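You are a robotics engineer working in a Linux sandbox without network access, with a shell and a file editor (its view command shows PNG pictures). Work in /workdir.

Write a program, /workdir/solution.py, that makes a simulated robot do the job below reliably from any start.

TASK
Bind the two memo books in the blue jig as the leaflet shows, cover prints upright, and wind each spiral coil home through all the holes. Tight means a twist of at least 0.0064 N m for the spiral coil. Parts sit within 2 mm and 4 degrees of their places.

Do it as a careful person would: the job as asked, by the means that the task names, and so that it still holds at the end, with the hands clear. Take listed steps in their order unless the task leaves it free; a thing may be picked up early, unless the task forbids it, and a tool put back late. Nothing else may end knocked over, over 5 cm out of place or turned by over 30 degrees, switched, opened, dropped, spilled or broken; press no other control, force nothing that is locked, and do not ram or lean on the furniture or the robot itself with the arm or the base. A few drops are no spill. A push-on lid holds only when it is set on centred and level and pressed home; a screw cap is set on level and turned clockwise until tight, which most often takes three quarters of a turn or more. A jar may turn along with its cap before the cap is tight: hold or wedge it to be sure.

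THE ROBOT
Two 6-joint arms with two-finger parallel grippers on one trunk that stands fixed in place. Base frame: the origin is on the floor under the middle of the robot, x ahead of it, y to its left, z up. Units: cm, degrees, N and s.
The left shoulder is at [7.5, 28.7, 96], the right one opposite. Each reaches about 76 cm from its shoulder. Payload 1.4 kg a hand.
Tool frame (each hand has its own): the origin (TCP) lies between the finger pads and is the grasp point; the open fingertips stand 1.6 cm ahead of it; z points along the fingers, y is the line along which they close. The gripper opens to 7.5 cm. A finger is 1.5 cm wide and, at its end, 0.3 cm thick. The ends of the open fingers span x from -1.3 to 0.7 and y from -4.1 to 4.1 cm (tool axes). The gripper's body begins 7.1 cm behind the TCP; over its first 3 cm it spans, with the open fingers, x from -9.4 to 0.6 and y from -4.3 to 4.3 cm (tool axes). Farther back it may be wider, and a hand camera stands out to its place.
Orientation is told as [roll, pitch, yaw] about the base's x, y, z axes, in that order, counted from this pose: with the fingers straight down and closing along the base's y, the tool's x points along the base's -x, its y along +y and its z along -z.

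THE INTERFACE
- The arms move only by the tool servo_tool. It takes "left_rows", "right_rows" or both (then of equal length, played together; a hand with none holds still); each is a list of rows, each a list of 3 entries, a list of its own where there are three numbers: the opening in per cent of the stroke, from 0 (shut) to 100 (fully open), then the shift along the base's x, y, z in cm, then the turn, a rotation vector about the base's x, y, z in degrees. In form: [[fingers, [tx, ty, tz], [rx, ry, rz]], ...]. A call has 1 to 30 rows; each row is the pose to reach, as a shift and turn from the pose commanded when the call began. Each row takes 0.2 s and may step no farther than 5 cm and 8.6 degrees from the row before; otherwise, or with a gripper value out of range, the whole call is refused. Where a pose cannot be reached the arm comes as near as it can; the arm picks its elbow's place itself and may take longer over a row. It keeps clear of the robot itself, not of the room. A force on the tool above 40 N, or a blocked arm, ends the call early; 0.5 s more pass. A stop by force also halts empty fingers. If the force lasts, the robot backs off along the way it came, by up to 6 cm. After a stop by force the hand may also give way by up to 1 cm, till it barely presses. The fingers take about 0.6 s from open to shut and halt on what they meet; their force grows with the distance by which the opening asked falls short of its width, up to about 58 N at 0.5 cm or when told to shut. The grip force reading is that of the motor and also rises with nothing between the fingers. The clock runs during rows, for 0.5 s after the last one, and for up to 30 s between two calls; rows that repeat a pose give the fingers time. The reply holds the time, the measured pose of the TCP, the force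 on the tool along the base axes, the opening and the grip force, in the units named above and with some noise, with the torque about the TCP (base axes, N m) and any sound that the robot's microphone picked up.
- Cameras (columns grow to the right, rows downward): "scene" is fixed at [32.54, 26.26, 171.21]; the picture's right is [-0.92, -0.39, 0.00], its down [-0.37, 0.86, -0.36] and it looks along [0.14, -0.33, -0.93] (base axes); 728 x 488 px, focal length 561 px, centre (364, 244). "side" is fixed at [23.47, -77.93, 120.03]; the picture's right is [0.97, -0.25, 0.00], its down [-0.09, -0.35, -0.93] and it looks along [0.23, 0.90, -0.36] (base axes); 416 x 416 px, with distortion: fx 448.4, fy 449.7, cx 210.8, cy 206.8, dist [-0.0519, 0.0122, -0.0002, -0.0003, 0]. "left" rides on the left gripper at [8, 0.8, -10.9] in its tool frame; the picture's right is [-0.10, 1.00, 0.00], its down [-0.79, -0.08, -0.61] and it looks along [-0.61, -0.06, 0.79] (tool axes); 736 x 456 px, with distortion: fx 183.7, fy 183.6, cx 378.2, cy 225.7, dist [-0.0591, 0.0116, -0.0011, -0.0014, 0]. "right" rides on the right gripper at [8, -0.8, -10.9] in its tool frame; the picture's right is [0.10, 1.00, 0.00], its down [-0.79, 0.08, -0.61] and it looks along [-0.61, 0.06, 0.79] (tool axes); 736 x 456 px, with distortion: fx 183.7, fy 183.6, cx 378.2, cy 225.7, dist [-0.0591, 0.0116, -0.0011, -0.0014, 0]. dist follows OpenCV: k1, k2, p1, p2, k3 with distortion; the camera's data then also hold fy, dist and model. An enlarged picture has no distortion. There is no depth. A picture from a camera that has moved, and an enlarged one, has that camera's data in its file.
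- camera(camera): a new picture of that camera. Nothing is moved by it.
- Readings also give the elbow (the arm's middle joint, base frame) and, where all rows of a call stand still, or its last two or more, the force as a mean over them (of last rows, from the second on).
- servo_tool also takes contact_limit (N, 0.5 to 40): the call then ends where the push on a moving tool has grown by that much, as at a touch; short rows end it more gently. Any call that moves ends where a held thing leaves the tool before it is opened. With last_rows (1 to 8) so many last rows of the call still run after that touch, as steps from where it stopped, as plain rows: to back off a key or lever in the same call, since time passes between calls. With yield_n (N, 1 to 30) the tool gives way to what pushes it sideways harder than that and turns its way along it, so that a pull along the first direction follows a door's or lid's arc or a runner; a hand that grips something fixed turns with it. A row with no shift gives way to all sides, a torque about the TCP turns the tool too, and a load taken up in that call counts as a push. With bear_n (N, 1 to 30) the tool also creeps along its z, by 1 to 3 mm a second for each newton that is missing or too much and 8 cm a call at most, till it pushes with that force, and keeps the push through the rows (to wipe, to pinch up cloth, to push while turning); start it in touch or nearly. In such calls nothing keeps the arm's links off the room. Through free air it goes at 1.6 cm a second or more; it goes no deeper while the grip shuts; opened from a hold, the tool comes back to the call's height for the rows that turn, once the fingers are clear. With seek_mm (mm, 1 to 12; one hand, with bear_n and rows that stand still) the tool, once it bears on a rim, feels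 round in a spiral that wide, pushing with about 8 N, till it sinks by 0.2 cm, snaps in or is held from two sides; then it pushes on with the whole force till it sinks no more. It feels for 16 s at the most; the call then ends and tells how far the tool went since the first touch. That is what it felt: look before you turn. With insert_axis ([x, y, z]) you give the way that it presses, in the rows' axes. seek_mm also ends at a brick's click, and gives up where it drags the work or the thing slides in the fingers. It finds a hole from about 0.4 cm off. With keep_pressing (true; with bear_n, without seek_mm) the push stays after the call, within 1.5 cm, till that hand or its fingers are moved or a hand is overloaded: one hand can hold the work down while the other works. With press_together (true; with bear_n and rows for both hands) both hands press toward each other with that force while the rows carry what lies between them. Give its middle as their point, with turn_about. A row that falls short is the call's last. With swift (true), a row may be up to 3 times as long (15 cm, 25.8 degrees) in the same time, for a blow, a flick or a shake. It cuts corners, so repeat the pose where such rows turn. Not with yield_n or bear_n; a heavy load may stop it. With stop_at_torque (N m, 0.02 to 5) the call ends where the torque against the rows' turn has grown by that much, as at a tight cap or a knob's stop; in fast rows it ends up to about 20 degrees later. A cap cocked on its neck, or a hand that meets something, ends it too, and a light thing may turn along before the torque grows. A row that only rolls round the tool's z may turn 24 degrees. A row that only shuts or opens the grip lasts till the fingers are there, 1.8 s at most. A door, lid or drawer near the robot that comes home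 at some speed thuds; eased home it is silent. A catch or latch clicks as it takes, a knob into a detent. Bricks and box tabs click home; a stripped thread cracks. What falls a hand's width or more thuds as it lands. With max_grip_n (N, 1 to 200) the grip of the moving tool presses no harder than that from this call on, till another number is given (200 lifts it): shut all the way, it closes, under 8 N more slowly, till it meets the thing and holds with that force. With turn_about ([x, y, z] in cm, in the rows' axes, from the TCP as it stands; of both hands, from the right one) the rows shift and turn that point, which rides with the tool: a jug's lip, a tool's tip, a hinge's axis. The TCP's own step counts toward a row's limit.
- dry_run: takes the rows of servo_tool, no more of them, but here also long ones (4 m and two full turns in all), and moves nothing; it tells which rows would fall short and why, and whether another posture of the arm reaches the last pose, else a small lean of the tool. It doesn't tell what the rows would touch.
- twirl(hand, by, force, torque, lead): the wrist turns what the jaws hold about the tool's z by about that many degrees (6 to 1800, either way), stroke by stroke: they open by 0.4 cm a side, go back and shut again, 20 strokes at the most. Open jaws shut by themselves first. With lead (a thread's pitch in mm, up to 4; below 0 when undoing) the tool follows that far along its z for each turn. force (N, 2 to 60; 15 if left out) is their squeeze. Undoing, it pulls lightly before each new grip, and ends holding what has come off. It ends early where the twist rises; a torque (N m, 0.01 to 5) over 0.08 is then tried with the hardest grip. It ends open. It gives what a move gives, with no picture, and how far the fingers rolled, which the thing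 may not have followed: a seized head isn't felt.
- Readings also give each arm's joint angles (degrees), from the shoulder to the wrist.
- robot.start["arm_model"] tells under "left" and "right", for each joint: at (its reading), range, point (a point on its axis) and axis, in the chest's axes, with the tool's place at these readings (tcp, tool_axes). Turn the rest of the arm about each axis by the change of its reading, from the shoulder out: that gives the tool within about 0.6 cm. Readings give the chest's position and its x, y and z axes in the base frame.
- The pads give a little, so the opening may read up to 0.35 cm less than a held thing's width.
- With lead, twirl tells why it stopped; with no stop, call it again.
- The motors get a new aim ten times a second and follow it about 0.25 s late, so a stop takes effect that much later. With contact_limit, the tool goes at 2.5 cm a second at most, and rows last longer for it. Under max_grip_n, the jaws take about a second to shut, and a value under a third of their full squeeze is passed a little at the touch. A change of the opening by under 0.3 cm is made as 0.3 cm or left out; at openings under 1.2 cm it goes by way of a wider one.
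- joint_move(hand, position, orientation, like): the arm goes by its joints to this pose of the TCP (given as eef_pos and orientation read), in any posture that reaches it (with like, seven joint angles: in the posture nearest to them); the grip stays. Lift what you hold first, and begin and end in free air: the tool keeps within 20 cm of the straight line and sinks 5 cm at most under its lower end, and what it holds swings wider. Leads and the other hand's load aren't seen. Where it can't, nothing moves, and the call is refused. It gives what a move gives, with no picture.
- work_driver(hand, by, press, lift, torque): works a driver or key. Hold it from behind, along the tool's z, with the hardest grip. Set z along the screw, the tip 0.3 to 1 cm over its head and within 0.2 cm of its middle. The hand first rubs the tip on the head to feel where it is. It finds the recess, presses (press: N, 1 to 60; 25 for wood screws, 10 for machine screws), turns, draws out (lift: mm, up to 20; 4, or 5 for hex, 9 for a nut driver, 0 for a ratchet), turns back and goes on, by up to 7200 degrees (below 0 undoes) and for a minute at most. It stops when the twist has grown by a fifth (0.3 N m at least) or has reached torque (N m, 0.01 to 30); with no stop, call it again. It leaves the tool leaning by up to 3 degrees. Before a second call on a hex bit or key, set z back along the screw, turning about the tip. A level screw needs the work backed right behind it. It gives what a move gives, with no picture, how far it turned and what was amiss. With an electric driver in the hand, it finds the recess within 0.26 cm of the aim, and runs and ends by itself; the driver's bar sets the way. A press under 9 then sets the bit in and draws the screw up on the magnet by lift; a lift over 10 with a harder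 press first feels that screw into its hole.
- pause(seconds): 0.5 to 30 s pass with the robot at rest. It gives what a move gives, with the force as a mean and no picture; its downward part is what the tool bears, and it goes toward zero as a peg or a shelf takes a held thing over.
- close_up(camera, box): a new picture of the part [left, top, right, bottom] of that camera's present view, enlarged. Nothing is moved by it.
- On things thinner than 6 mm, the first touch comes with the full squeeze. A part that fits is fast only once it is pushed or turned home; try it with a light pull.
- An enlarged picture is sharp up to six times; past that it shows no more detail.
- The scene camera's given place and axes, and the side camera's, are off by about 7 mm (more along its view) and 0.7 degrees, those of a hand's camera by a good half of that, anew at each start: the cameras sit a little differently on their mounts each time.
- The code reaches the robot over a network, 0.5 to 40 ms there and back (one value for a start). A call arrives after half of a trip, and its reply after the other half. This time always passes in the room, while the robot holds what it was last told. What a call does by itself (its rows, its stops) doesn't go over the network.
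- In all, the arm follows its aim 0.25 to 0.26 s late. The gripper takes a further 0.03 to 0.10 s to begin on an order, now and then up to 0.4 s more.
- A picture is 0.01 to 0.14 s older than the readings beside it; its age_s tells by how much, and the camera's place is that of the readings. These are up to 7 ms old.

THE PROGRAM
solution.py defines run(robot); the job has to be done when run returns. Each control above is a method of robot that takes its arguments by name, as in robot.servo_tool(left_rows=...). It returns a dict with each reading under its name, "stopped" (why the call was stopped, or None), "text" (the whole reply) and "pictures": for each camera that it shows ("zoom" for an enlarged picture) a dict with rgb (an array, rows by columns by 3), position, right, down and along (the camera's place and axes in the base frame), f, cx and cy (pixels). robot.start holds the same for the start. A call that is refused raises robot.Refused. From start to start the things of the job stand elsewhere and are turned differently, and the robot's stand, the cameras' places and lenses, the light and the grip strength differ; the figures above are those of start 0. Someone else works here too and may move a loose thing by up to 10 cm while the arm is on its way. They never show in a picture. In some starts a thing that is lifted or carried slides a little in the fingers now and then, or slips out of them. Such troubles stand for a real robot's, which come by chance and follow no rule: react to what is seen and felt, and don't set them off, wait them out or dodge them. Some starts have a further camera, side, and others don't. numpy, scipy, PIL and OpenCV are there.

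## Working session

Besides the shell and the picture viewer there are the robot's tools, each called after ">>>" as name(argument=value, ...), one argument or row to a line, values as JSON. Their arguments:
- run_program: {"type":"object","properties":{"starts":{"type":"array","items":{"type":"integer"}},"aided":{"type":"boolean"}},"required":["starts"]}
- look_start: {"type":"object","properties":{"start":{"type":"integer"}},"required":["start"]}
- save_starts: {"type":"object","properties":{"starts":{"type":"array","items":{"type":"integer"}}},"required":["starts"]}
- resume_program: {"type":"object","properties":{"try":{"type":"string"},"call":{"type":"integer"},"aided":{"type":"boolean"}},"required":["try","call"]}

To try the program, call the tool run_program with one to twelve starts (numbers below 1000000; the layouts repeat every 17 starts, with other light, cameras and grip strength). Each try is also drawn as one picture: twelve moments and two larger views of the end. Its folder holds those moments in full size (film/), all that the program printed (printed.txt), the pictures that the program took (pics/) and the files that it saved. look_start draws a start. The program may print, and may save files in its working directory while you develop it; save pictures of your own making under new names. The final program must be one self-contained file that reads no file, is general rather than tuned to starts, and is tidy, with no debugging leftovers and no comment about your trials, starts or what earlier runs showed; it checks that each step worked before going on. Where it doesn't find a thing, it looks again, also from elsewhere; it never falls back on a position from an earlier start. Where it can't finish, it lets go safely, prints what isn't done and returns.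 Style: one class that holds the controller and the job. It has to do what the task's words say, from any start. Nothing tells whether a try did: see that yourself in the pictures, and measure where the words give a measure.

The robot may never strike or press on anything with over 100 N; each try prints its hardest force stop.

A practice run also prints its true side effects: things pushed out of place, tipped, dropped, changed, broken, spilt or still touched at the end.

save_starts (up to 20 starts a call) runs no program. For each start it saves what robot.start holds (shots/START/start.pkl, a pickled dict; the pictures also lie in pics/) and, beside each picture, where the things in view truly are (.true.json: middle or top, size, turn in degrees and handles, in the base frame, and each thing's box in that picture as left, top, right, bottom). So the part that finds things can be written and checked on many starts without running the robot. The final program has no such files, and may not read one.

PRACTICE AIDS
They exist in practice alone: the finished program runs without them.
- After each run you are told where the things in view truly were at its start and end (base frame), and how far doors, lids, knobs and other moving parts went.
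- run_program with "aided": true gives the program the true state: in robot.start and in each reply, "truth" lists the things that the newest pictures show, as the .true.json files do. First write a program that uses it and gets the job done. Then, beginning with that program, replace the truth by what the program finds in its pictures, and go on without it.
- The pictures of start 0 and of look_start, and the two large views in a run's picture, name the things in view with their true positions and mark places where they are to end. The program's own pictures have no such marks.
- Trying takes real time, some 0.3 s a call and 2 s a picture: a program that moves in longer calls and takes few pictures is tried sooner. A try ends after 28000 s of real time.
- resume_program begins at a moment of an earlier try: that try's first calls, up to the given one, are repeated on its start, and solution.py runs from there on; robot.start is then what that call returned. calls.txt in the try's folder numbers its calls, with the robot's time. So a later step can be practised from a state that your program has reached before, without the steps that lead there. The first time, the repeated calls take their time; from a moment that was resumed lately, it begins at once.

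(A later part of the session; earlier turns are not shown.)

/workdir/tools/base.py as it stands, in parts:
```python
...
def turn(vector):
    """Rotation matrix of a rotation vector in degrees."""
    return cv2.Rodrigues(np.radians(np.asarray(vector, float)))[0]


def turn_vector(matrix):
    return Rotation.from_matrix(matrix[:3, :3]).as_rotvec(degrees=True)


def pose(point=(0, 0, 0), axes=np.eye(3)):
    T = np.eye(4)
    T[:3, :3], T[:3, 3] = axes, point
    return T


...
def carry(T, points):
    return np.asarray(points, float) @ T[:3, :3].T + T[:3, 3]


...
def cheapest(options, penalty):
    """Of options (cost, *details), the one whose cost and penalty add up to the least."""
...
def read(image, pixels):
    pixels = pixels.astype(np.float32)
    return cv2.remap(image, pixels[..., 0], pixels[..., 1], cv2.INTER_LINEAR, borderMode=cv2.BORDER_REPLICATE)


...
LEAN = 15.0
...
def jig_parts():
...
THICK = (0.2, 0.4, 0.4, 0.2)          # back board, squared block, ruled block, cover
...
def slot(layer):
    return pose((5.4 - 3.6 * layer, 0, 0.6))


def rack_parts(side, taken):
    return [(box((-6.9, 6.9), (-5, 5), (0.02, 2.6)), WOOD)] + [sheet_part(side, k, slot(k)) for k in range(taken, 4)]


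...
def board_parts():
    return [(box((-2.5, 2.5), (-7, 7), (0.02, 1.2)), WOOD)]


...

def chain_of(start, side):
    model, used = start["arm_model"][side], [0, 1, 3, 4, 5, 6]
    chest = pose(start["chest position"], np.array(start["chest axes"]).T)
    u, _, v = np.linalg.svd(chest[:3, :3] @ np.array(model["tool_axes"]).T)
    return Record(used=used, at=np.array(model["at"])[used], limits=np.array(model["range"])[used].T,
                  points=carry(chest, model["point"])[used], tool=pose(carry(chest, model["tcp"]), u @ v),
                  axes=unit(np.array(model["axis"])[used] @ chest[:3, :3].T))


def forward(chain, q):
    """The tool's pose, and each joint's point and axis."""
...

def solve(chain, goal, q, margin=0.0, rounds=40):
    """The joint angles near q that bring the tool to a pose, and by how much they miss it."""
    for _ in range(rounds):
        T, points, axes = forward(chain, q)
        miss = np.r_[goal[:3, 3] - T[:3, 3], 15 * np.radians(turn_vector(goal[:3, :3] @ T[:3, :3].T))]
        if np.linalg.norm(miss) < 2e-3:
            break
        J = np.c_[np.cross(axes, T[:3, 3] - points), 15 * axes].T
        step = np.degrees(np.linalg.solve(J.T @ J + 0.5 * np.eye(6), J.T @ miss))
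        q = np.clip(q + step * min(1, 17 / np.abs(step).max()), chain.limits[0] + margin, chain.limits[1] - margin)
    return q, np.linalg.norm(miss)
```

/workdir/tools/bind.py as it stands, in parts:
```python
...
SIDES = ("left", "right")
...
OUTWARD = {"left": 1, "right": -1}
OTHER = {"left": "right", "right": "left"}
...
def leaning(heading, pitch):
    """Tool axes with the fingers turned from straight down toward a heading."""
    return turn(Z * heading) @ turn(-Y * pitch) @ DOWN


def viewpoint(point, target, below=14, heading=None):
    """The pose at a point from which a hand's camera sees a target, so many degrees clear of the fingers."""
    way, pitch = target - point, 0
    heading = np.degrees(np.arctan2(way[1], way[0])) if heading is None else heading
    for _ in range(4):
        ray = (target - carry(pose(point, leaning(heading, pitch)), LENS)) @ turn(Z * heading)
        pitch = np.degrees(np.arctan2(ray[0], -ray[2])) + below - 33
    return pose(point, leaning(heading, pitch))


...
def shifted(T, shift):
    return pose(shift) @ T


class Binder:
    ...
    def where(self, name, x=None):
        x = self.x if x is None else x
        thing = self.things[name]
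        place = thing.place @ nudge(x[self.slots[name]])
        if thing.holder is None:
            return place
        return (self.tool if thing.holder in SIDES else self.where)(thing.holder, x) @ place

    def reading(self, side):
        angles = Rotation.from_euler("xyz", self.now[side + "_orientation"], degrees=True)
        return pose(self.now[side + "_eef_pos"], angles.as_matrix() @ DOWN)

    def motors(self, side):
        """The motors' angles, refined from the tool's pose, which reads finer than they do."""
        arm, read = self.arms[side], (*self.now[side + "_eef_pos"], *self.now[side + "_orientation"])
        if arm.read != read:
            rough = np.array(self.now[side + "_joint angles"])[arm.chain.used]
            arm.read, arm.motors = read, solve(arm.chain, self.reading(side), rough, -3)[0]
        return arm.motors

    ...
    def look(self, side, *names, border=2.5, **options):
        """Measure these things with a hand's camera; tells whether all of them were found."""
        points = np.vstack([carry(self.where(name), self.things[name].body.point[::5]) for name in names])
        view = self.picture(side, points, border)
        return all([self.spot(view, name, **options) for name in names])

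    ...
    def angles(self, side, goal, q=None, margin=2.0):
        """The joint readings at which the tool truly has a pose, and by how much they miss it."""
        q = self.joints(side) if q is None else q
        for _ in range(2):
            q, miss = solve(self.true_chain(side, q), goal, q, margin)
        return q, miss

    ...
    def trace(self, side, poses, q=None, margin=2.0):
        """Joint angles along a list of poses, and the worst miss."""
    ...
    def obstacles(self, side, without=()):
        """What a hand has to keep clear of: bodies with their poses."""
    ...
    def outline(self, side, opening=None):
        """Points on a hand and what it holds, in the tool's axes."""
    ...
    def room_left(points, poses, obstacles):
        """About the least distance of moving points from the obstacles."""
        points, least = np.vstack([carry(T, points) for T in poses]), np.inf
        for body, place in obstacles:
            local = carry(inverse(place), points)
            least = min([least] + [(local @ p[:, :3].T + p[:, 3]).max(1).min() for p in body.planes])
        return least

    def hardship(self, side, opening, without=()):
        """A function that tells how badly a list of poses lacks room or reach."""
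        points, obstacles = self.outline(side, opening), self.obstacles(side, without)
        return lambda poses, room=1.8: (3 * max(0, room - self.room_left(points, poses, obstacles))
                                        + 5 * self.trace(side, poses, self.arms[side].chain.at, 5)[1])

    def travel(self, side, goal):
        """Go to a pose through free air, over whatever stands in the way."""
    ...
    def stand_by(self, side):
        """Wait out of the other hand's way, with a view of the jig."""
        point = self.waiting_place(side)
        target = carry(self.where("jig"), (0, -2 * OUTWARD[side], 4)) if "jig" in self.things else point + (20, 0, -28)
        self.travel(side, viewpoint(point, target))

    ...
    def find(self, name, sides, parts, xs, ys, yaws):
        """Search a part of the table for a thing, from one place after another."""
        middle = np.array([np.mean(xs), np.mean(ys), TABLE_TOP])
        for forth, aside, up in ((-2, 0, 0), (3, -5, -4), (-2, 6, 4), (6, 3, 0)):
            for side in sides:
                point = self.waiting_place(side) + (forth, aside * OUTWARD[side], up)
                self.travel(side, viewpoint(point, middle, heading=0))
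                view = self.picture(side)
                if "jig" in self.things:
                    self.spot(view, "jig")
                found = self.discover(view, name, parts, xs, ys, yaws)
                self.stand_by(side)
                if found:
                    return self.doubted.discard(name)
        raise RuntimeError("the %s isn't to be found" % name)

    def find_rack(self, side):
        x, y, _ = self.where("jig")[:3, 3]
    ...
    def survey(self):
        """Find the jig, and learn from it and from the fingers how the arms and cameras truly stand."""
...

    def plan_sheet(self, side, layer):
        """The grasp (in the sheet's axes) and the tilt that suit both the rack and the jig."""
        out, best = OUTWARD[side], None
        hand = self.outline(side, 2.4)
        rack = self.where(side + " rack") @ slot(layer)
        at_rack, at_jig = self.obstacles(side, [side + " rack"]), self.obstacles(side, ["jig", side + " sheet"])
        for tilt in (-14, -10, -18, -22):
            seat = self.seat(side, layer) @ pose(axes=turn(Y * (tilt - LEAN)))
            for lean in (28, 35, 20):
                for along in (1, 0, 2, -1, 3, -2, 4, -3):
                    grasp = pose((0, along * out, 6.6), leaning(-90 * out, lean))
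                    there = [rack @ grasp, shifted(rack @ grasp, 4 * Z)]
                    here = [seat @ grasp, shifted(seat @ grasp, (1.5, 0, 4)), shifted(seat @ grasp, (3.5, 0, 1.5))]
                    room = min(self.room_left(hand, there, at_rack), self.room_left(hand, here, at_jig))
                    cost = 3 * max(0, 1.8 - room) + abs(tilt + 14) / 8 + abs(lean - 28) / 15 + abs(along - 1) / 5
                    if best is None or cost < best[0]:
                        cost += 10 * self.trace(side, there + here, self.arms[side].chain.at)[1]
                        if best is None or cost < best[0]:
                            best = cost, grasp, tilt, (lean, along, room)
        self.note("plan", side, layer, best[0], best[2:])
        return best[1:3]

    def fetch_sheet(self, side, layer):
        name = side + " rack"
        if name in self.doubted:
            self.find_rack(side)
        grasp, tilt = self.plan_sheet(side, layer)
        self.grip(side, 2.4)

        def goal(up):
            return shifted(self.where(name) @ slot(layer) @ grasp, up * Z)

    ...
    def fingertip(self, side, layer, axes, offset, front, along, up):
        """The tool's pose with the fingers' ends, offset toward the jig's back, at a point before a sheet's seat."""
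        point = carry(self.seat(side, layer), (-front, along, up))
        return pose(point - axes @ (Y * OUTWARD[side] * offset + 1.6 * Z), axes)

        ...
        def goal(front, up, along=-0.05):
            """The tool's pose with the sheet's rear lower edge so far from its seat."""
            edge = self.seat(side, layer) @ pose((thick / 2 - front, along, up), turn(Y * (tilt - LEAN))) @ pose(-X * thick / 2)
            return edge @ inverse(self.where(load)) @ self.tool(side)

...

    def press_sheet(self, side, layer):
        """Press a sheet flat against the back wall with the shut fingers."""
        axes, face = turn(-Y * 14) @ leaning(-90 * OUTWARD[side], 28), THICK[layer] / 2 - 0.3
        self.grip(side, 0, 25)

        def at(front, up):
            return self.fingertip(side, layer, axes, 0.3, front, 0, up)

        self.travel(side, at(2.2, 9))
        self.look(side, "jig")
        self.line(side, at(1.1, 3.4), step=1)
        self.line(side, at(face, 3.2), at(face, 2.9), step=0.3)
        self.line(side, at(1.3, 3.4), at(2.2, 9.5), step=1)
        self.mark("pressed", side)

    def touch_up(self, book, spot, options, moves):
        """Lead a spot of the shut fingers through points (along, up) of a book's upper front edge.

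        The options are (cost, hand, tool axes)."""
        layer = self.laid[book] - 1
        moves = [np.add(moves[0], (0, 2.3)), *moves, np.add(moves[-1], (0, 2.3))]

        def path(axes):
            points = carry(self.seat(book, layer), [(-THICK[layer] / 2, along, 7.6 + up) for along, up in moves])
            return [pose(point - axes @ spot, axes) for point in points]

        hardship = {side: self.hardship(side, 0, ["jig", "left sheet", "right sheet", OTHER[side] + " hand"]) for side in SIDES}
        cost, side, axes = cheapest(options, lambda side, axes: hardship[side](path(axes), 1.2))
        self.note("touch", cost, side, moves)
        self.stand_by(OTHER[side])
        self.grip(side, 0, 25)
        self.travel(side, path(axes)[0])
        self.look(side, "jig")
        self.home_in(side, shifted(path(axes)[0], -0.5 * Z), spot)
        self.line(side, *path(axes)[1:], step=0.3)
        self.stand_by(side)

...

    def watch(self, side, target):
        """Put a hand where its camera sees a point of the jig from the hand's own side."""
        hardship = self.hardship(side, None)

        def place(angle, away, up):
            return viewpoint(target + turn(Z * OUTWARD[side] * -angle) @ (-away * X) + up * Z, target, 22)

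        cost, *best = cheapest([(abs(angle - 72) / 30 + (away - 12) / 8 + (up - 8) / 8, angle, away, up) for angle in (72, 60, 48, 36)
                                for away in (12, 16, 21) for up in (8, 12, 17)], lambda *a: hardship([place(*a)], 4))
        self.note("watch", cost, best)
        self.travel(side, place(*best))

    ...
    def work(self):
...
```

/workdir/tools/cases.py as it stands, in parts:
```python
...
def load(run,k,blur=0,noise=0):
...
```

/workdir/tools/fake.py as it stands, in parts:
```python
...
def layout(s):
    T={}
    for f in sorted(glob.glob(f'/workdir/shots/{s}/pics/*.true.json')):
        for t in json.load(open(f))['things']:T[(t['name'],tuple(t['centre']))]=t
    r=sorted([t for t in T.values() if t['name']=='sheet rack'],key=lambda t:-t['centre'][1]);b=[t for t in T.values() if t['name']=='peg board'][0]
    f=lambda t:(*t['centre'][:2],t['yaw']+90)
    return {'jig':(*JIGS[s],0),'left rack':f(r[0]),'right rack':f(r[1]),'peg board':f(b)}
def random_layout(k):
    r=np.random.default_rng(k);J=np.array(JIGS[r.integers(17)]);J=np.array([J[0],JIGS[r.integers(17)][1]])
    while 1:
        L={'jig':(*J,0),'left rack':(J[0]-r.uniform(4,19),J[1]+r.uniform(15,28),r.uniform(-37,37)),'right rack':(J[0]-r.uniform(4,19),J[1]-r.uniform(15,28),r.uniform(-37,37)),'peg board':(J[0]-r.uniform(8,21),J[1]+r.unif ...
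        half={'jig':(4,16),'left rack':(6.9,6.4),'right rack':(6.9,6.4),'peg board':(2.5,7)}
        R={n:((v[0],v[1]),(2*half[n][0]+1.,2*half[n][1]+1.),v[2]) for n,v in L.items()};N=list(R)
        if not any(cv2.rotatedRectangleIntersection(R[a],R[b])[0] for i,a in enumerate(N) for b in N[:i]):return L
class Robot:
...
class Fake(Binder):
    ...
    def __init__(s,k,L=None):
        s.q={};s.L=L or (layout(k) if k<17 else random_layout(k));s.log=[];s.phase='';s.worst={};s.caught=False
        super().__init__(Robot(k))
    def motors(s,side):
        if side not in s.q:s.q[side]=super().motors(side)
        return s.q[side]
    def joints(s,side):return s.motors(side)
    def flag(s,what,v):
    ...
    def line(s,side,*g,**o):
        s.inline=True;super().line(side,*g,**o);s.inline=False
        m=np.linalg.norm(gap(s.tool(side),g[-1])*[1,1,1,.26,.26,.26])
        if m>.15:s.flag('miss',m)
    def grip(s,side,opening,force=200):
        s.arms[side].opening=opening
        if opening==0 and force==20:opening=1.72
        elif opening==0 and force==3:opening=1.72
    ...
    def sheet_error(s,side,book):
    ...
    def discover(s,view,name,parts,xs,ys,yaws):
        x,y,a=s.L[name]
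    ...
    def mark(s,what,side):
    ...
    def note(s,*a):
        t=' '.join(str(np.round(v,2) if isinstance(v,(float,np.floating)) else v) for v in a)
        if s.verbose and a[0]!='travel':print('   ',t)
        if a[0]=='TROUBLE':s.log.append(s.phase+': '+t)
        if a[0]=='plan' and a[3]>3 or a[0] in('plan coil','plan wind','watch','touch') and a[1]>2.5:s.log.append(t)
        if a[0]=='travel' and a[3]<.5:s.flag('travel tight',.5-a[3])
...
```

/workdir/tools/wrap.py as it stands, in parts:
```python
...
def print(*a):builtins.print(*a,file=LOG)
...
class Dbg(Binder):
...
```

```bash
cd /workdir/tools; export OMP_NUM_THREADS=1 OPENBLAS_NUM_THREADS=1; cat > t_r2.py <<'E'
from fake import *
def ready(k):
    f=Fake(k)
    for n,p in(('jig',jig_parts()),('left rack',rack_parts('left',0)),('right rack',rack_parts('right',0)),('peg board',board_parts())):f.discover(None,n,p,(-99,99),(-99,99),0)
    return f
if __name__=='__main__':
  for k,side,layer in((8,'left',0),(4,'right',0),(13,'left',3),(13,'left',2)):
    f=ready(k);ch=f.arms[side].chain;out=OUTWARD[side]
    print(k,side,layer,ch.limits)
    rack=f.where(side+' rack')@slot(layer);hand=f.outline(side,2.4)
    for flip in(1,-1):
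      for lean in(-30,-20,-10,0,10,20,28,35,45):
        o=''
        for along in(-3,0,3):
            g=pose((0,along*out,6.6),leaning(-90*out*flip,lean))
            q,m=f.angles(side,rack@g,ch.at)
            seat=f.seat(side,layer)@pose(axes=turn(Y*(-14-LEAN)))
            q2,m2=f.angles(side,seat@g,ch.at)
            o+=f' | {m:.1f} {m2:.1f}'
            if along==0:oo=f"{q.round().astype(int)} {q2.round().astype(int)} room {f.room_left(hand,[rack@g],f.obstacles(side,[side+' rack',OTHER[side]+' hand'])):.1f}"
        print(flip,lean,o,oo)
E
python3 t_r2.py
```

```text
8 left 0 [[-148.  -88.    2.  -88.    2. -118.]
 [ 173.  118.  175.   88.  178.  118.]]
1 -30  | 1.2 0.7 | 0.8 0.0 | 0.2 0.0 [  6  87   9  86 120 -79] [ 29  76  30  77 123 -56] room 2.9
1 -20  | 0.9 0.0 | 0.7 0.0 | 0.0 0.0 [  3  80  18  83 110 -83] [ 27  64  51  63 114 -62] room 3.4
1 -10  | 1.2 0.0 | 0.1 0.0 | 0.0 0.0 [  1  81  14  86 100 -85] [ 24  56  62  53 105 -66] room 4.3
1 0  | 0.2 0.0 | 0.2 0.0 | 0.2 0.0 [ -2  80  14  86  90 -89] [ 21  50  71  46  95 -69] room 4.4
1 10  | 0.2 0.0 | 0.5 0.0 | 1.6 0.0 [ -6  79  14  86  80 -92] [ 18  46  77  40  85 -73] room 4.4
1 20  | 0.6 0.0 | 2.2 0.0 | 3.4 0.0 [ -9  76  21  85  70 -95] [ 14  44  81  36  74 -76] room 4.4
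1 28  | 2.1 0.0 | 3.7 0.0 | 3.8 0.0 [-11  76  21  84  62 -98] [ 11  43  84  33  65 -78] room 4.4
1 35  | 3.4 0.0 | 3.6 0.0 | 3.7 0.0 [ -14   75   23   82   56 -101] [  9  43  85  32  58 -80] room 4.4
1 45  | 3.1 0.0 | 3.4 0.0 | 3.7 0.0 [ -16   75   28   81   46 -105] [  5  45  86  30  47 -83] room 4.5
-1 -30  | 1.1 0.0 | 1.7 0.0 | 2.3 0.0 [-20  89   5  86  61  73] [ 1 49 83 33 60 91] room 4.3
-1 -20  | 0.7 0.0 | 1.2 0.0 | 1.6 0.0 [-18  87   5  86  71  76] [ 4 46 84 34 71 94] room 4.3
-1 -10  | 0.4 0.0 | 0.7 0.0 | 1.1 0.0 [-15  85   6  86  80  79] [ 7 45 84 37 82 97] room 4.4
-1 0  | 0.2 0.0 | 0.5 0.0 | 0.9 0.0 [-12  83   8  86  90  82] [ 11  45  81  40  93 100] room 4.4
-1 10  | 0.3 0.0 | 0.2 0.0 | 0.6 0.0 [ -9  79  14  86 100  85] [ 14  46  77  46 103 104] room 4.4
-1 20  | 0.6 0.0 | 0.1 0.0 | 0.1 0.0 [ -6  79  14  86 110  88] [ 18  49  71  53 113 109] room 3.9
-1 28  | 0.4 0.4 | 0.4 0.0 | 0.0 0.0 [ -3  79  14  86 118  91] [ 21  53  65  60 121 114] room 3.0
-1 35  | 3.1 1.7 | 0.7 0.6 | 0.0 0.0 [ -1  80  14  86 125  94] [ 23  58  57  68 127 116] room 2.5
-1 45  | 1.8 4.6 | 0.7 2.8 | 0.4 1.6 [  2  85   7  86 135  98] [ 25  68  40  84 135 116] room 1.5
4 right 0 [[-148.  -88.    2.  -88.    2. -118.]
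 [ 173.  118.  175.   88.  178.  118.]]
1 -30  | 4.1 12.3 | 3.4 10.8 | 2.7 9.3 [ 34  80  23  78 118 -66] [ 41  81  21  76 121 -50] room 3.3
1 -20  | 3.2 10.3 | 2.5 8.8 | 2.0 7.5 [ 32  87   4  86 109 -69] [ 39  79  21  72 114 -53] room 3.4
1 -10  | 2.9 8.4 | 2.0 7.0 | 1.5 5.4 [ 29  78  21  79 100 -72] [ 38  77  23  67 106 -55] room 3.2
1 0  | 1.9 6.4 | 1.4 4.5 | 0.9 3.9 [ 26  83   8  86  90 -74] [ 36  74  28  59  98 -57] room 3.3
1 10  | 1.3 4.6 | 0.8 3.5 | 0.8 2.3 [ 23  84   5  86  80 -77] [ 34  84   6  69  89 -58] room 3.2
1 20  | 0.7 3.0 | 0.2 1.8 | 0.1 0.9 [ 20  80  12  84  70 -79] [ 31  74  25  56  80 -59] room 3.3
1 28  | 0.1 1.7 | 0.0 0.7 | 0.0 0.0 [ 18  78  17  81  62 -81] [ 29  84   5  64  72 -60] room 3.3
1 35  | 0.0 0.8 | 0.0 0.0 | 0.0 0.0 [ 15  74  27  76  55 -83] [ 27  74  28  49  65 -61] room 3.3
1 45  | 0.0 0.0 | 0.0 0.0 | 0.0 0.0 [ 12  73  30  74  45 -87] [ 24  67  46  34  55 -61] room 3.4
-1 -30  | 0.0 0.0 | 0.0 0.0 | 0.0 0.0 [ 9 77 29 74 60 88] [ 21  69  45  41  67 112] room 3.3
-1 -20  | 0.0 0.2 | 0.0 0.0 | 0.0 0.0 [11 75 28 76 70 91] [ 23  72  35  52  77 113] room 3.3
-1 -10  | 0.1 1.7 | 0.0 0.4 | 0.0 0.0 [14 77 22 81 80 94] [ 26  83   9  70  87 115] room 3.4
-1 0  | 0.7 3.3 | 0.2 2.0 | 0.1 0.8 [17 80 14 86 90 97] [ 29  84   6  76  97 116] room 3.5
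-1 10  | 1.3 5.2 | 0.7 3.8 | 0.5 2.4 [ 20  84   4  86 100 100] [ 31  84   6  80 106 116] room 3.5
-1 20  | 2.3 7.4 | 1.8 5.9 | 1.1 4.3 [ 23  84   5  86 109 104] [ 34  84   5  85 115 116] room 3.6
-1 28  | 3.2 8.4 | 2.6 6.8 | 1.9 5.7 [ 26  83   6  86 117 107] [ 35  85   4  86 121 116] room 3.6
-1 35  | 3.9 9.0 | 3.3 7.4 | 2.5 6.3 [ 28  84   7  86 123 110] [ 37  86   4  86 127 116] room 3.5
-1 45  | 5.0 10.0 | 4.4 8.4 | 3.4 7.3 [ 30  84   8  86 132 114] [ 39  87   4  86 135 116] room 3.4
13 left 3 [[-148.  -88.    2.  -88.    2. -118.]
 [ 173.  118.  175.   88.  178.  118.]]
1 -30  | 0.0 0.0 | 0.0 0.0 | 0.0 0.0 [   3   23  132   19  119 -102] [ 27  51  79  52 123 -59] room 3.3
1 -20  | 0.0 0.0 | 0.0 0.0 | 0.0 0.0 [  -1   20  129   25  109 -106] [ 24  44  87  45 114 -64] room 4.2
1 -10  | 0.0 0.0 | 0.0 0.0 | 0.0 0.0 [  -6   20  125   31   99 -110] [ 21  39  93  39 104 -69] room 5.3
1 0  | 0.0 0.0 | 0.0 0.0 | 0.9 0.0 [ -11   21  121   38   90 -115] [ 18  35  98  34  94 -73] room 5.6
1 10  | 0.0 0.0 | 1.0 0.0 | 2.2 0.0 [ -15   24  115   46   81 -116] [ 14  32 102  31  84 -77] room 5.5
1 20  | 1.3 0.0 | 2.5 0.0 | 3.6 0.0 [ -20   28  108   55   73 -116] [  9  30 104  29  73 -80] room 4.9
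1 28  | 2.7 0.0 | 3.9 0.0 | 4.9 0.0 [ -23   33  103   62   68 -116] [  6  30 105  28  64 -84] room 4.2
1 35  | 4.1 0.0 | 5.1 0.0 | 6.0 0.0 [ -25   37   97   70   64 -116] [  3  31 105  28  56 -87] room 4.2
1 45  | 6.1 0.0 | 7.0 0.0 | 7.8 0.0 [ -28   45   88   81   58 -116] [ -1  34 104  29  45 -91] room 4.2
-1 -30  | 0.0 0.0 | 0.0 0.0 | 0.0 0.0 [-32  50  84  68  70  40] [ -6  39 102  29  59  83] room 3.8
-1 -20  | 0.0 0.0 | 0.0 0.0 | 0.0 0.0 [-30  42  93  59  76  44] [ -3  35 104  28  69  87] room 3.8
-1 -10  | 0.0 0.0 | 0.0 0.0 | 0.0 0.0 [-27  35 101  51  82  49] [  1  32 104  29  80  91] room 3.9
-1 0  | 0.0 0.0 | 0.0 0.0 | 0.0 0.0 [-23  29 108  43  90  53] [  5  31 104  31  91  95] room 3.8
-1 10  | 0.0 0.0 | 0.0 0.0 | 0.0 0.0 [-20  24 115  36  98  56] [  9  31 102  35 102  99] room 5.1
-1 20  | 0.0 0.0 | 0.0 0.0 | 0.0 0.0 [-15  20 120  29 107  59] [ 14  33  98  39 113 104] room 5.5
-1 28  | 0.0 0.0 | 0.0 0.0 | 0.0 0.0 [-11  18 125  24 115  62] [ 17  36  95  45 121 109] room 5.2
-1 35  | 0.0 0.8 | 0.0 0.0 | 0.0 0.0 [ -8  17 128  20 122  64] [ 20  39  90  51 127 114] room 5.0
-1 45  | 0.0 3.2 | 0.0 1.8 | 0.0 0.4 [ -3  18 132  14 133  66] [ 23  46  82  61 136 116] room 4.8
13 left 2 [[-148.  -88.    2.  -88.    2. -118.]
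 [ 173.  118.  175.   88.  178.  118.]]
1 -30  | 0.0 0.0 | 0.0 0.0 | 0.0 0.0 [   5   28  122   24  120 -101] [ 26  51  79  53 123 -59] room 3.0
1 -20  | 0.0 0.0 | 0.0 0.0 | 0.0 0.0 [   1   26  120   29  109 -104] [ 24  45  86  45 114 -64] room 3.8
1 -10  | 0.0 0.0 | 0.0 0.0 | 0.0 0.0 [  -4   26  116   35  100 -108] [ 21  39  92  39 104 -69] room 5.0
1 0  | 0.0 0.0 | 0.0 0.0 | 0.1 0.0 [  -8   27  112   42   90 -112] [ 17  35  97  34  94 -73] room 5.6
1 10  | 0.0 0.0 | 0.2 0.0 | 1.4 0.0 [ -12   29  106   49   81 -116] [ 14  32 101  31  83 -77] room 5.5
1 20  | 0.5 0.0 | 1.7 0.0 | 2.7 0.0 [ -17   34  100   57   73 -116] [  9  31 103  29  72 -81] room 5.5
1 28  | 1.9 0.0 | 3.0 0.0 | 4.0 0.0 [ -20   38   93   65   67 -116] [  6  31 104  28  64 -84] room 5.6
1 35  | 3.2 0.0 | 4.2 0.0 | 5.1 0.0 [ -22   42   88   72   62 -116] [  3  32 104  28  56 -87] room 5.6
1 45  | 5.2 0.0 | 6.2 0.0 | 6.4 0.0 [ -25   50   78   84   57 -116] [ -1  34 103  30  45 -91] room 5.7
-1 -30  | 0.0 0.0 | 0.0 0.0 | 0.0 0.0 [-29  55  75  72  68  43] [ -6  40 101  29  59  83] room 5.4
-1 -20  | 0.0 0.0 | 0.0 0.0 | 0.0 0.0 [-26  47  84  62  75  48] [ -3  36 103  29  69  87] room 5.4
-1 -10  | 0.0 0.0 | 0.0 0.0 | 0.0 0.0 [-24  40  92  54  82  52] [  1  33 103  29  80  91] room 5.5
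-1 0  | 0.0 0.0 | 0.0 0.0 | 0.0 0.0 [-20  34  99  46  90  56] [  5  32 103  31  91  95] room 5.6
-1 10  | 0.0 0.0 | 0.0 0.0 | 0.0 0.0 [-16  30 106  40  99  59] [  9  32 101  35 102  99] room 5.0
-1 20  | 0.0 0.0 | 0.0 0.0 | 0.0 0.0 [-12  26 111  33 108  62] [ 14  34  98  40 113 104] room 3.3
-1 28  | 0.0 0.0 | 0.0 0.0 | 0.0 0.0 [ -9  24 115  29 116  65] [ 17  37  94  45 121 109] room 2.4
-1 35  | 0.0 0.7 | 0.0 0.0 | 0.0 0.0 [ -6  24 118  25 123  66] [ 19  40  89  51 127 114] room 1.9
-1 45  | 0.0 3.1 | 0.0 1.8 | 0.0 0.3 [ -1  24 122  19 133  69] [ 23  46  81  62 136 116] room 1.6
```

```bash
cd /workdir; grep -n -e 'rack' -e '== ' runs/050_start5/log.txt | sed -n 1,60p | cut -c1-150 | grep -e 'left rack' -e closing | head -20
```

```text
16:   seek left rack 0.72 33.08 17.72 9
17:   fit8 l left rack [ 0.2  -0.13 -0.27 -0.22 -0.57  3.6 ] sd [0.01 0.01 0.03 0.2  0.1  0.09] share 0.77 surprise 4 
36:   fit16 l left rack [-0.22  0.05  0.04 -0.14 -0.64  0.23] sd [0.01 0.01 0.02 0.15 0.12 0.07] share 0.56 surprise 2 
37:   fit17 l left rack [-0.02 -0.01 -0.01  0.   -0.03  0.01] sd [0.01 0.01 0.01 0.13 0.1  0.07] share 0.53 surprise 0 
38:== closing left call 38 t=62.8
75:== closing right call 75 t=120.4
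102:   fit50 l left rack [-0.02 -0.13  0.01 -0.23 -0.19 -0.49] sd [0.01 0.01 0.02 0.16 0.11 0.07] share 0.59 surprise 0 
103:   fit51 l left rack [-0.03 -0.06 -0.01 -0.05 -0.12 -0.06] sd [0.01 0.01 0.02 0.14 0.1  0.08] share 0.54 surprise 1 
104:== closing left call 109 t=171.9
133:== closing right call 139 t=221.4
160:   fit78 l left rack [ 0.   -0.16 -0.05 -0.15 -0.15 -0.14] sd [0.01 0.01 0.02 0.15 0.1  0.08] share 0.56 surprise 1 
161:   fit79 l left rack [-0.01 -0.01 -0.01 -0.01 -0.15  0.08] sd [0.01 0.01 0.02 0.13 0.09 0.07] share 0.58 surprise 1 
162:== closing left call 168 t=268.5
191:== closing right call 199 t=319.7
```

View /workdir/runs/050_start5/fit079.jpg

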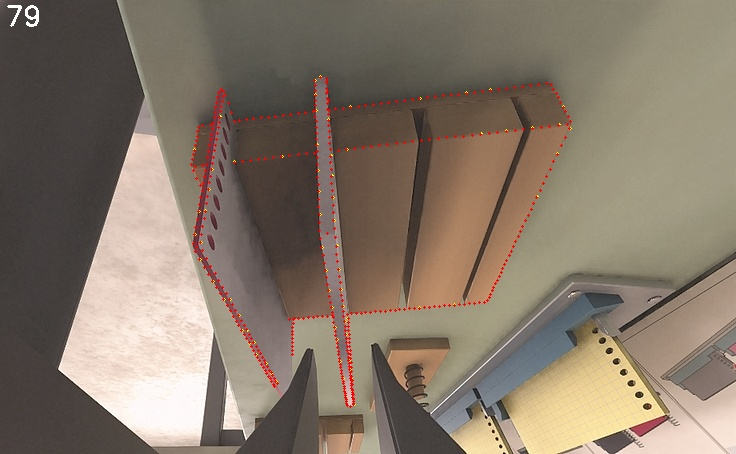

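```bash
cd /workdir/tools; cat > ed.py <<'E'
class Ed:
    def __init__(s,f):s.f='/workdir/tools/'+f;s.s=open(s.f).read()
    def rep(s,a,b,n=1):
        assert s.s.count(a)==n,(a,s.s.count(a));s.s=s.s.replace(a,b)
    def span(s,a,b,new):
        i=s.s.index(a);j=s.s.index(b,i) if b else len(s.s);s.s=s.s[:i]+new+s.s[j:]
    def save(s):open(s.f,'w').write(s.s)
E
python3 - <<'E'
from ed import *
e=Ed('base.py')
e.span('def solve(chain',None,'''def solve(chain, goal, q, margin=0.0, rounds=40):
    """The joint angles near q that bring the tool to a pose, and by how much they miss it."""
    low, high = chain.limits[0] + margin * STRETCH, chain.limits[1] - margin
    for _ in range(rounds):
        T, points, axes = forward(chain, q)
        miss = np.r_[goal[:3, 3] - T[:3, 3], 15 * np.radians(turn_vector(goal[:3, :3] @ T[:3, :3].T))]
        J = np.c_[np.cross(axes, T[:3, 3] - points), 15 * axes].T
        damping = (0.5 + 10 * min(np.linalg.norm(miss), 3)) * np.eye(6)
        step = np.linalg.solve(J.T @ J + damping, J.T @ miss)
        J[:, (q <= low) & (step < 0) | (q >= high) & (step > 0)] = 0
        step = np.degrees(np.linalg.solve(J.T @ J + damping, J.T @ miss))
        q, before = np.clip(q + step * 17 / max(17, np.abs(step).max()), low, high), q
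        if np.abs(q - before).max() < 0.02:
            break
    return q, np.linalg.norm(miss)
''')
e.rep('''def chain_of(start, side):''','''STRETCH = np.array([1, 1, 9, 1, 1, 1])          # the elbow keeps well clear of its stretched pose


def chain_of(start, side):''')
e.save()
e=Ed('bind.py')
e.rep("pitch = np.degrees(np.arctan2(ray[0], -ray[2])) + below - 33","pitch = max(0, np.degrees(np.arctan2(ray[0], -ray[2])) + below - 33)")
e.span('    def plan_sheet(self','    def fetch_sheet','''    def plan_sheet(self, side, layer):
        """The grasp (in the sheet's axes) and the tilt over the jig that suit both the rack and the jig."""
        out, rack = OUTWARD[side], self.where(side + " rack") @ slot(layer)
        near_rack = self.hardship(side, 2.4, [side + " rack", OTHER[side] + " hand"], 3)
        near_jig = self.hardship(side, 2.4, ["jig", side + " sheet", OTHER[side] + " hand"], 3)

        def grasp(lean, along, slant=0):
            return pose((0, along * out, 6.6), turn(-Y * slant) @ leaning(-90 * out, lean))

        def at_rack(*hold):
            return near_rack([shifted(rack @ grasp(*hold), up * Z) for up in (0, 2.5, 5)])

        def at_jig(lean, along, tilt):
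            T = self.seat(side, layer) @ pose(axes=turn(Y * (tilt - LEAN))) @ grasp(lean, along)
            return near_jig([T, shifted(T, (1.5, 0, 4)), shifted(T, (3.5, 0, 1.5))])

        def both_places(*hold):
            found[hold] = (cheapest([(slant ** 2 / 15, *hold, slant) for slant in (0, 3, 5, 7)], at_rack),
                           cheapest([(abs(tilt + 14) / 8, *hold, tilt) for tilt in (-14, -10, -18, -22)], at_jig))
            return found[hold][0][0] + found[hold][1][0]

        found = {}
        cost, *hold = cheapest([(abs(lean - 28) / 25 + abs(along - 1) / 5, lean, along)
                                for lean in (45, 36, 28, 20, 10, 0, -12) for along in (-3, -1, 1, 3)], both_places)
        slant, tilt = (option[-1] for option in found[tuple(hold)])
        self.note("plan", side, layer, cost, hold, slant, tilt)
        return grasp(*hold, slant), tilt

''')
e.rep('''    def hardship(self, side, opening, without=()):''','''    def hardship(self, side, opening, without=(), margin=3):''')
e.rep('''self.trace(side, poses, self.arms[side].chain.at, 5)[1])''','''self.trace(side, poses, self.arms[side].chain.at, margin)[1])''')
e.rep(', OTHER[side] + " hand"], 3)',', OTHER[side] + " hand"])',2)
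e.rep('def hardship(self, side, opening, without=(), margin=3):','def hardship(self, side, opening, without=()):')
e.rep('chain.at, margin)[1])','chain.at, 3)[1])')
e.rep('solve(arm.chain, self.reading(side), rough, -3)[0]','solve(arm.chain, self.reading(side), rough, -3)[0]')
e.save()
E
export OMP_NUM_THREADS=1 OPENBLAS_NUM_THREADS=1; time python3 fake.py 0-16 | cut -c1-160
```

```text
0 [(62, 0, 0), (48, 20, 16), (45, -25, -8), (47, -4, 13)] Both books are bound. 13s
1 [(52, 4, 0), (38, 26, -6), (35, -17, -3), (35, 9, -23)] Both books are bound. 11s
2 [(47, 10, 0), (30, 33, 3), (30, -9, 19), (27, 13, 7)] Both books are bound. 13s
     inding the jig and the parts travel/stand_by/survey travel tight 0.41
3 [(52, 10, 0), (38, 25, -13), (41, -11, 27), (34, 7, -29)] Both books are bound. 12s
4 [(62, 10, 0), (44, 32, 3), (51, -11, 10), (44, 7, -8)] Stopped: a pose is out of the right arm's reach. Not done: laying the 4s
     plan right 0 3.81 [36, 1] 3 -22
     laying the back board of the right book: TROUBLE a pose is out of the right arm's reach
5 [(52, 0, 0), (34, 18, 13), (34, -17, 8), (41, 0, 6)] Both books are bound. 11s
6 [(57, 4, 0), (52, 30, 27), (43, -16, -10), (44, 4, 34)] Both books are bound. 11s
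7 [(47, 10, 0), (34, 33, -11), (32, -12, -36), (35, 12, -10)] Both books are bound. 12s
8 [(57, 10, 0), (53, 36, 4), (43, -6, 1), (48, 12, 3)] Both books are bound. 13s
9 [(57, 4, 0), (38, 30, 2), (39, -19, 4), (42, 13, 9)] Both books are bound. 13s
10 [(52, 10, 0), (37, 29, -16), (38, -6, 3), (40, 12, 28)] Both books are bound. 11s
11 [(52, 4, 0), (42, 28, 16), (39, -18, -9), (36, -1, -37)] Both books are bound. 13s
12 [(47, 0, 0), (34, 27, -6), (34, -25, -10), (38, -8, 23)] Both books are bound. 13s
     back board of the right book press_sheet/lay tight by 0.41
     ared block of the right book press_sheet/lay tight by 0.35
     uled block of the right book press_sheet/lay tight by 0.64
      the cover of the right book press_sheet/lay tight by 0.59
13 [(52, 14, 0), (43, 39, -14), (39, 0, 2), (38, 18, -15)] Both books are bound. 14s
14 [(52, 4, 0), (40, 24, -11), (40, -12, -3), (43, 3, -9)] Both books are bound. 11s
15 [(62, 0, 0), (50, 22, 25), (44, -18, 9), (41, 5, -6)] Both books are bound. 13s
16 [(52, 10, 0), (39, 33, 30), (35, -13, -22), (33, 16, 34)] Both books are bound. 12s
real	1m41.134s
user	3m19.131s
sys	0m0.451s
```

```bash
cd /workdir/tools; python3 - <<'E'
from ed import *
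e=Ed('base.py')
e.rep("miss = np.r_[goal[:3, 3] - T[:3, 3], 15 * np.radians(","miss = np.r_[goal[:3, 3] - T[:3, 3], 7 * np.radians(")
e.rep("T[:3, 3] - points), 15 * axes].T","T[:3, 3] - points), 7 * axes].T")
e.rep("damping = (0.5 + 10 * min(np.linalg.norm(miss), 3)) * np.eye(6)","damping = (0.2 + 4 * min(np.linalg.norm(miss), 3)) * np.eye(6)")
e.rep("    return q, np.linalg.norm(miss)\n","    return q, np.linalg.norm(miss * (1, 1, 1, 2, 2, 2))\n")
e.save()
e=Ed('bind.py')
e.span('    def press_sheet(self','    def touch_up','''    def press_sheet(self, side, layer):
        """Press a sheet flat against the back wall with the shut fingers."""
        hardship, face = self.hardship(side, 0, ["jig", side + " sheet", OTHER[side] + " hand"]), THICK[layer] / 2 - 0.3

        def at(front, up, tilt, lean, along):
            axes = turn(-Y * tilt) @ leaning(-90 * OUTWARD[side], lean)
            return self.fingertip(side, layer, axes, 0.3, front, along * OUTWARD[side], up)

        cost, *slant = cheapest([(abs(tilt - 14) / 12 + abs(lean - 28) / 25 + abs(along) / 3, tilt, lean, along)
                                 for tilt in (8, 14, 22, 30, 38) for lean in (5, 16, 28, 38) for along in (-1.5, 0, 1.5)],
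                                lambda *slant: hardship([at(2.2, 9, *slant), at(1.1, 3.4, *slant), at(face, 2.9, *slant)]))
        self.note("plan press", cost, slant)
        self.grip(side, 0, 25)
        self.travel(side, at(2.2, 9, *slant))
        self.look(side, "jig")
        self.line(side, at(1.1, 3.4, *slant), step=1)
        self.line(side, at(face, 3.2, *slant), at(face, 2.9, *slant), step=0.3)
        self.line(side, at(1.3, 3.4, *slant), at(2.2, 9.5, *slant), step=1)
        self.mark("pressed", side)

''')
e.rep("for tilt in (-14, -10, -18, -22)], at_jig))","for tilt in (-14, -10, -18, -22, -26)], at_jig))")
e.save()
e=Ed('fake.py')
e.rep("('plan coil','plan wind',","('plan coil','plan press','plan wind',")
e.save()
E
export OMP_NUM_THREADS=1 OPENBLAS_NUM_THREADS=1; time python3 fake.py 0 2 4 8 12 13 15 | cut -c1-160;  python3 fake.py 4 | grep -e plan -e watch
```

```text
0 [(62, 0, 0), (48, 20, 16), (45, -25, -8), (47, -4, 13)] Both books are bound. 13s
2 [(47, 10, 0), (30, 33, 3), (30, -9, 19), (27, 13, 7)] Both books are bound. 13s
     inding the jig and the parts travel/stand_by/survey travel tight 0.41
4 [(62, 10, 0), (44, 32, 3), (51, -11, 10), (44, 7, -8)] Both books are bound. 16s
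     plan right 0 3.4 [28, 1] 3 -26
8 [(57, 10, 0), (53, 36, 4), (43, -6, 1), (48, 12, 3)] Both books are bound. 13s
12 [(47, 0, 0), (34, 27, -6), (34, -25, -10), (38, -8, 23)] Both books are bound. 14s
13 [(52, 14, 0), (43, 39, -14), (39, 0, 2), (38, 18, -15)] Both books are bound. 14s
15 [(62, 0, 0), (50, 22, 25), (44, -18, 9), (41, 5, -6)] Both books are bound. 13s
    plan left 0 0.0 [28, 1] 0 -14
    plan press 0.0 [14, 28, 0]
    plan right 0 3.4 [28, 1] 3 -26
    plan press 0.67 [22, 28, 0]
    plan left 1 0.0 [28, 1] 0 -14
    plan press 0.0 [14, 28, 0]
    plan right 1 1.18 [45, 1] 0 -18
    plan press 0.67 [22, 28, 0]
    plan left 2 0.0 [28, 1] 0 -14
    plan press 0.0 [14, 28, 0]
    plan right 2 1.0 [28, 1] 0 -22
    plan press 0.67 [22, 28, 0]
    plan left 3 0.0 [28, 1] 0 -14
    plan press 0.0 [14, 28, 0]
    plan right 3 1.0 [28, 1] 0 -22
    plan press 0.67 [22, 28, 0]
    plan coil 0.4 ['left', 50, 3.2] 0 0
    watch 0.0 [72, 12, 8]
    plan wind 0.27 left [60, 26]
    plan coil 1.8 ['left', 60, 3.2] -45 0
    watch 0.0 [72, 12, 8]
    plan wind 2.1 right [72, 34]
     plan right 0 3.4 [28, 1] 3 -26
real	0m55.221s
user	1m37.883s
sys	0m0.230s
```

```bash
cd /workdir/tools; python3 - <<'E'
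import pickle,glob,re,numpy as np,sys
sys.path.insert(0,'.')
np.set_printoptions(precision=1,suppress=True,linewidth=200)
for d in sorted(glob.glob('../runs/0[345]*')):
    f=sorted(glob.glob(d+'/state*.pkl'),key=lambda f:int(re.findall(r'state(\d+)',f)[0]))
    if len(f)>8:
        S=pickle.load(open(f[-1],'rb'))
        print(d[8:],*[S['x'][S['slots'][s]][[0,1,2,3,4,5,12,13,14]] for s in('left','right')])
E
```

```text
033_start10 [-2.1 -0.  -0.9  1.  -1.3 -2.3  0.2 -0.1 -0.2] [ 0.7 -1.   0.8 -4.2  0.3 -1.4 -0.2  0.1 -0.1]
035_start10 [-1.2 -0.1 -0.8  1.  -1.1 -1.8  0.3  0.1 -0.3] [ 1.1 -1.3  0.9 -4.   0.8 -0.6 -0.3 -0.1 -0.1]
040_start10 [-1.6 -0.3 -0.2  0.4 -1.  -1.7  0.2  0.1 -0.1] [ 0.9 -1.   1.  -4.4  0.2 -1.5 -0.2 -0.1 -0.1]
042_start1 [ 0.9 -0.5  0.5 -2.3 -0.   0.2 -0.2  0.4  0.3] [-1.6 -1.6  0.6  2.3 -1.5  2.4  0.3 -0.3 -0.8]
042_start3 [ 1.3 -0.9  0.1 -2.6  1.3  1.  -0.2  0.2 -0.1] [-0.1 -1.7  1.4 -0.7  1.3 -2.4  0.2 -0.1 -0.5]
046_start3 [ 1.3 -1.1  0.2 -2.6  1.6  1.1 -0.3  0.2 -0.3] [ 0.  -1.4  1.1 -0.7  1.3 -2.5  0.3 -0.2 -0.4]
050_start1 [ 0.9 -0.7  0.2 -1.8  0.   0.1 -0.3  0.4  0. ] [-1.6 -1.7  0.7  2.1 -1.8  2.5  0.3 -0.3 -0.6]
050_start5 [-1.3 -1.1  0.7  2.7 -0.8  1.5  0.3  0.5 -0.4] [ 1.  -0.9 -0.1 -0.6 -0.8  1.  -0.2 -0.6 -0.4]
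```

```bash
cd /workdir/tools; python3 - <<'E'
from ed import *
e=Ed('fake.py')
e.rep("(layout(k) if k<17 else random_layout(k))","(layout(k%17) if k<1000 else random_layout(k))")
e.rep("        super().__init__(Robot(k))\n","""        super().__init__(Robot(k))
        r=np.random.default_rng(k)
        for side in SIDES:
            if k>=17:s.x[s.slots[side].start:][:6]=r.normal(0,1,6)*[1.5,.7,.8,3,1.3,2.2]+[0,-1,.5,0,0,0]
""")
e.save()
E
export OMP_NUM_THREADS=1 OPENBLAS_NUM_THREADS=1; time python3 fake.py 21 38 55 25 42 59 76 17 34 32 49 19 36 30 47 29 1000-1023 | cut -c1-160 | sed 's/Both books are bound./ok/'
```

```text
21 [(62, 10, 0), (44, 32, 3), (51, -11, 10), (44, 7, -8)] ok 17s
     plan right 0 3.45 [28, 1] 3 -26
38 [(62, 10, 0), (44, 32, 3), (51, -11, 10), (44, 7, -8)] ok 17s
     plan right 0 3.49 [28, 1] 3 -26
55 [(62, 10, 0), (44, 32, 3), (51, -11, 10), (44, 7, -8)] ok 17s
     plan right 0 3.57 [28, -1] 5 -26
25 [(57, 10, 0), (53, 36, 4), (43, -6, 1), (48, 12, 3)] ok 13s
42 [(57, 10, 0), (53, 36, 4), (43, -6, 1), (48, 12, 3)] ok 13s
59 [(57, 10, 0), (53, 36, 4), (43, -6, 1), (48, 12, 3)] ok 13s
76 [(57, 10, 0), (53, 36, 4), (43, -6, 1), (48, 12, 3)] ok 13s
17 [(62, 0, 0), (48, 20, 16), (45, -25, -8), (47, -4, 13)] ok 13s
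34 [(62, 0, 0), (48, 20, 16), (45, -25, -8), (47, -4, 13)] ok 13s
32 [(62, 0, 0), (50, 22, 25), (44, -18, 9), (41, 5, -6)] ok 14s
49 [(62, 0, 0), (50, 22, 25), (44, -18, 9), (41, 5, -6)] ok 14s
19 [(47, 10, 0), (30, 33, 3), (30, -9, 19), (27, 13, 7)] ok 13s
     inding the jig and the parts travel/stand_by/survey travel tight 0.39
36 [(47, 10, 0), (30, 33, 3), (30, -9, 19), (27, 13, 7)] ok 13s
     inding the jig and the parts travel/stand_by/survey travel tight 0.50
30 [(52, 14, 0), (43, 39, -14), (39, 0, 2), (38, 18, -15)] ok 15s
47 [(52, 14, 0), (43, 39, -14), (39, 0, 2), (38, 18, -15)] ok 14s
29 [(47, 0, 0), (34, 27, -6), (34, -25, -10), (38, -8, 23)] ok 14s
1000 [(52, 10, 0), (35, 37, -26), (38, -11, -36), (40, 8, -13)] ok 16s
     plan left 3 3.54 [-12, -3] 0 -14
1001 [(62, 10, 0), (52, 35, 14), (52, -14, -30), (48, 3, -25)] ok 16s
1002 [(52, 4, 0), (43, 29, -8), (43, -18, -23), (42, 11, -7)] ok 12s
1003 [(52, 10, 0), (46, 37, 16), (47, -16, -2), (35, 10, -27)] ok 12s
1004 [(47, 0, 0), (30, 24, -30), (35, -20, 2), (31, 0, 21)] ok 13s
     plan left 3 6.2 [0, 3] 0 -14
     g the cover of the left book travel/fetch_sheet/lay travel tight 0.26
     g the cover of the left book fetch_sheet/lay tight by 0.46
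1005 [(47, 4, 0), (29, 22, 12), (36, -16, 34), (29, -1, 21)] ok 12s
     inding the jig and the parts travel/stand_by/survey travel tight 0.62
1006 [(57, 0, 0), (40, 25, -31), (46, -26, -36), (44, 7, 4)] ok 13s
1007 [(62, 4, 0), (46, 26, 23), (50, -23, 25), (46, 0, 25)] ok 17s
1008 [(57, 10, 0), (41, 37, -17), (43, -9, -11), (43, 11, -35)] ok 15s
1009 [(47, 0, 0), (29, 22, 35), (32, -24, 27), (28, 2, -3)] ok 14s
1010 [(52, 4, 0), (40, 31, 36), (35, -20, -7), (37, -2, 11)] ok 12s
1011 [(62, 10, 0), (53, 32, 15), (47, -16, -18), (43, 7, -1)] ok 16s
1012 [(47, 0, 0), (32, 17, -13), (33, -27, -1), (35, -3, -27)] ok 11s
1013 [(47, 14, 0), (32, 40, 8), (34, -3, 24), (26, 19, 21)] Stopped: a pose is out of the right arm's reach. Not done: finding the 3s
     finding the jig and the parts: TROUBLE a pose is out of the right arm's reach
1014 [(52, 10, 0), (35, 33, -2), (41, -18, 4), (41, 13, 28)] ok 11s
1015 [(57, 4, 0), (40, 28, -22), (43, -22, 35), (46, 7, -14)] ok 14s
1016 [(52, 10, 0), (43, 34, 13), (40, -12, -21), (33, 13, 2)] ok 13s
1017 [(52, 0, 0), (43, 26, 23), (43, -26, 4), (35, -7, -32)] ok 12s
1018 [(62, 10, 0), (51, 36, 23), (50, -14, -16), (46, 10, 11)] ok 15s
1019 [(52, 10, 0), (38, 31, -16), (46, -18, -29), (37, 3, 32)] ok 12s
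1020 [(52, 4, 0), (35, 29, -35), (35, -19, 17), (35, 11, -19)] ok 15s
1021 [(47, 4, 0), (42, 32, -29), (40, -23, 15), (32, 4, 18)] ok 15s
1022 [(52, 0, 0), (34, 22, 11), (40, -25, 21), (39, -6, 19)] ok 11s
     inding the jig and the parts travel/stand_by/survey travel tight 0.13
1023 [(62, 0, 0), (44, 26, 18), (46, -19, -31), (51, 3, 20)] ok 16s
     ruled block of the left book set_sheet/lay miss 0.16
real	4m37.864s
user	9m2.858s
sys	0m1.045s
```

```bash
cd /workdir/tools; python3 - <<'E'
from ed import *
e=Ed('bind.py')
e.rep('''                self.travel(side, viewpoint(point, middle, heading=0))
''','''                hardship = self.hardship(side, None)
                options = [(inward / 50, viewpoint(point, middle, heading=-inward * OUTWARD[side])) for inward in (0, 20, 40)]
                self.travel(side, cheapest(options, lambda T: hardship([T]))[1])
''')
e.rep('''            self.stand_by(side)
            error = self.sheet_error(side, side) or self.sheet_error(OTHER[side], side)
''','''            self.stand_by(side)
            error = self.sheet_error(side, side) or self.sheet_error(OTHER[side], side)
            if error is None:
                self.watch(side, carry(self.seat(side, layer), 4 * Z), 36)
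                error = self.sheet_error(side, side)
''')
e.rep('def watch(self, side, target):','def watch(self, side, target, aside=72):')
e.rep('abs(angle - 72) / 30','abs(angle - aside) / 30')
e.save()
E
export OMP_NUM_THREADS=1 OPENBLAS_NUM_THREADS=1; python3 fake.py 1013 2 | cut -c1-160
cat > /workdir/solution.py <<'E'
import sys; sys.path.insert(0,'/workdir/tools')
from wrap import *
def run(robot):
    d=Dbg(robot);d.cases=True;d.work()
E
df -h /workdir | tail -1; du -sh /workdir/runs
```

```text
1013 [(47, 14, 0), (32, 40, 8), (34, -3, 24), (26, 19, 21)] Stopped: a pose is out of the right arm's reach. Not done: finding the 3s
     finding the jig and the parts: TROUBLE a pose is out of the right arm's reach
2 [(47, 10, 0), (30, 33, 3), (30, -9, 19), (27, 13, 7)] Both books are bound. 13s
     inding the jig and the parts travel/stand_by/survey travel tight 0.41
/dev/vda        252G  9.9G   72G  13% /
8.5G	/workdir/runs
```

```bash
cd /workdir/tools; export OMP_NUM_THREADS=1 OPENBLAS_NUM_THREADS=1; python3 - <<'E' 2>&1 | tail -12
from fake import *
f=Fake(1013)
try:f.survey()
except Exception as e:
    import traceback;traceback.print_exc()
    T=pose(f.where("jig")[:3, 3] + (-9, -9, 20), turn(-Y * 20) @ leaning(90, 30));print(f.angles('right',T,f.arms['right'].chain.at))
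E
```

```text
    self.find_rack(side)
    ~~~~~~~~~~~~~~^^^^^^
  File "/workdir/tools/bind.py", line 418, in find_rack
    self.find(side + " rack", [side], rack_parts(side, self.laid[side]), (x - 31, x + 6), ys, np.arange(-63, 64, 9))
    ~~~~~~~~~^^^^^^^^^^^^^^^^^^^^^^^^^^^^^^^^^^^^^^^^^^^^^^^^^^^^^^^^^^^^^^^^^^^^^^^^^^^^^^^^^^^^^^^^^^^^^^^^^^^^^^^
  File "/workdir/tools/bind.py", line 405, in find
    self.travel(side, cheapest(options, lambda T: hardship([T]))[1])
    ~~~~~~~~~~~^^^^^^^^^^^^^^^^^^^^^^^^^^^^^^^^^^^^^^^^^^^^^^^^^^^^^
  File "/workdir/tools/bind.py", line 362, in travel
    raise RuntimeError("a pose is out of the %s arm's reach" % side)
RuntimeError: a pose is out of the right arm's reach
(array([ 49.17,  21.59,  92.76,  32.53,  86.6 , -41.58]), np.float64(1.9037205759308622e-06))
```

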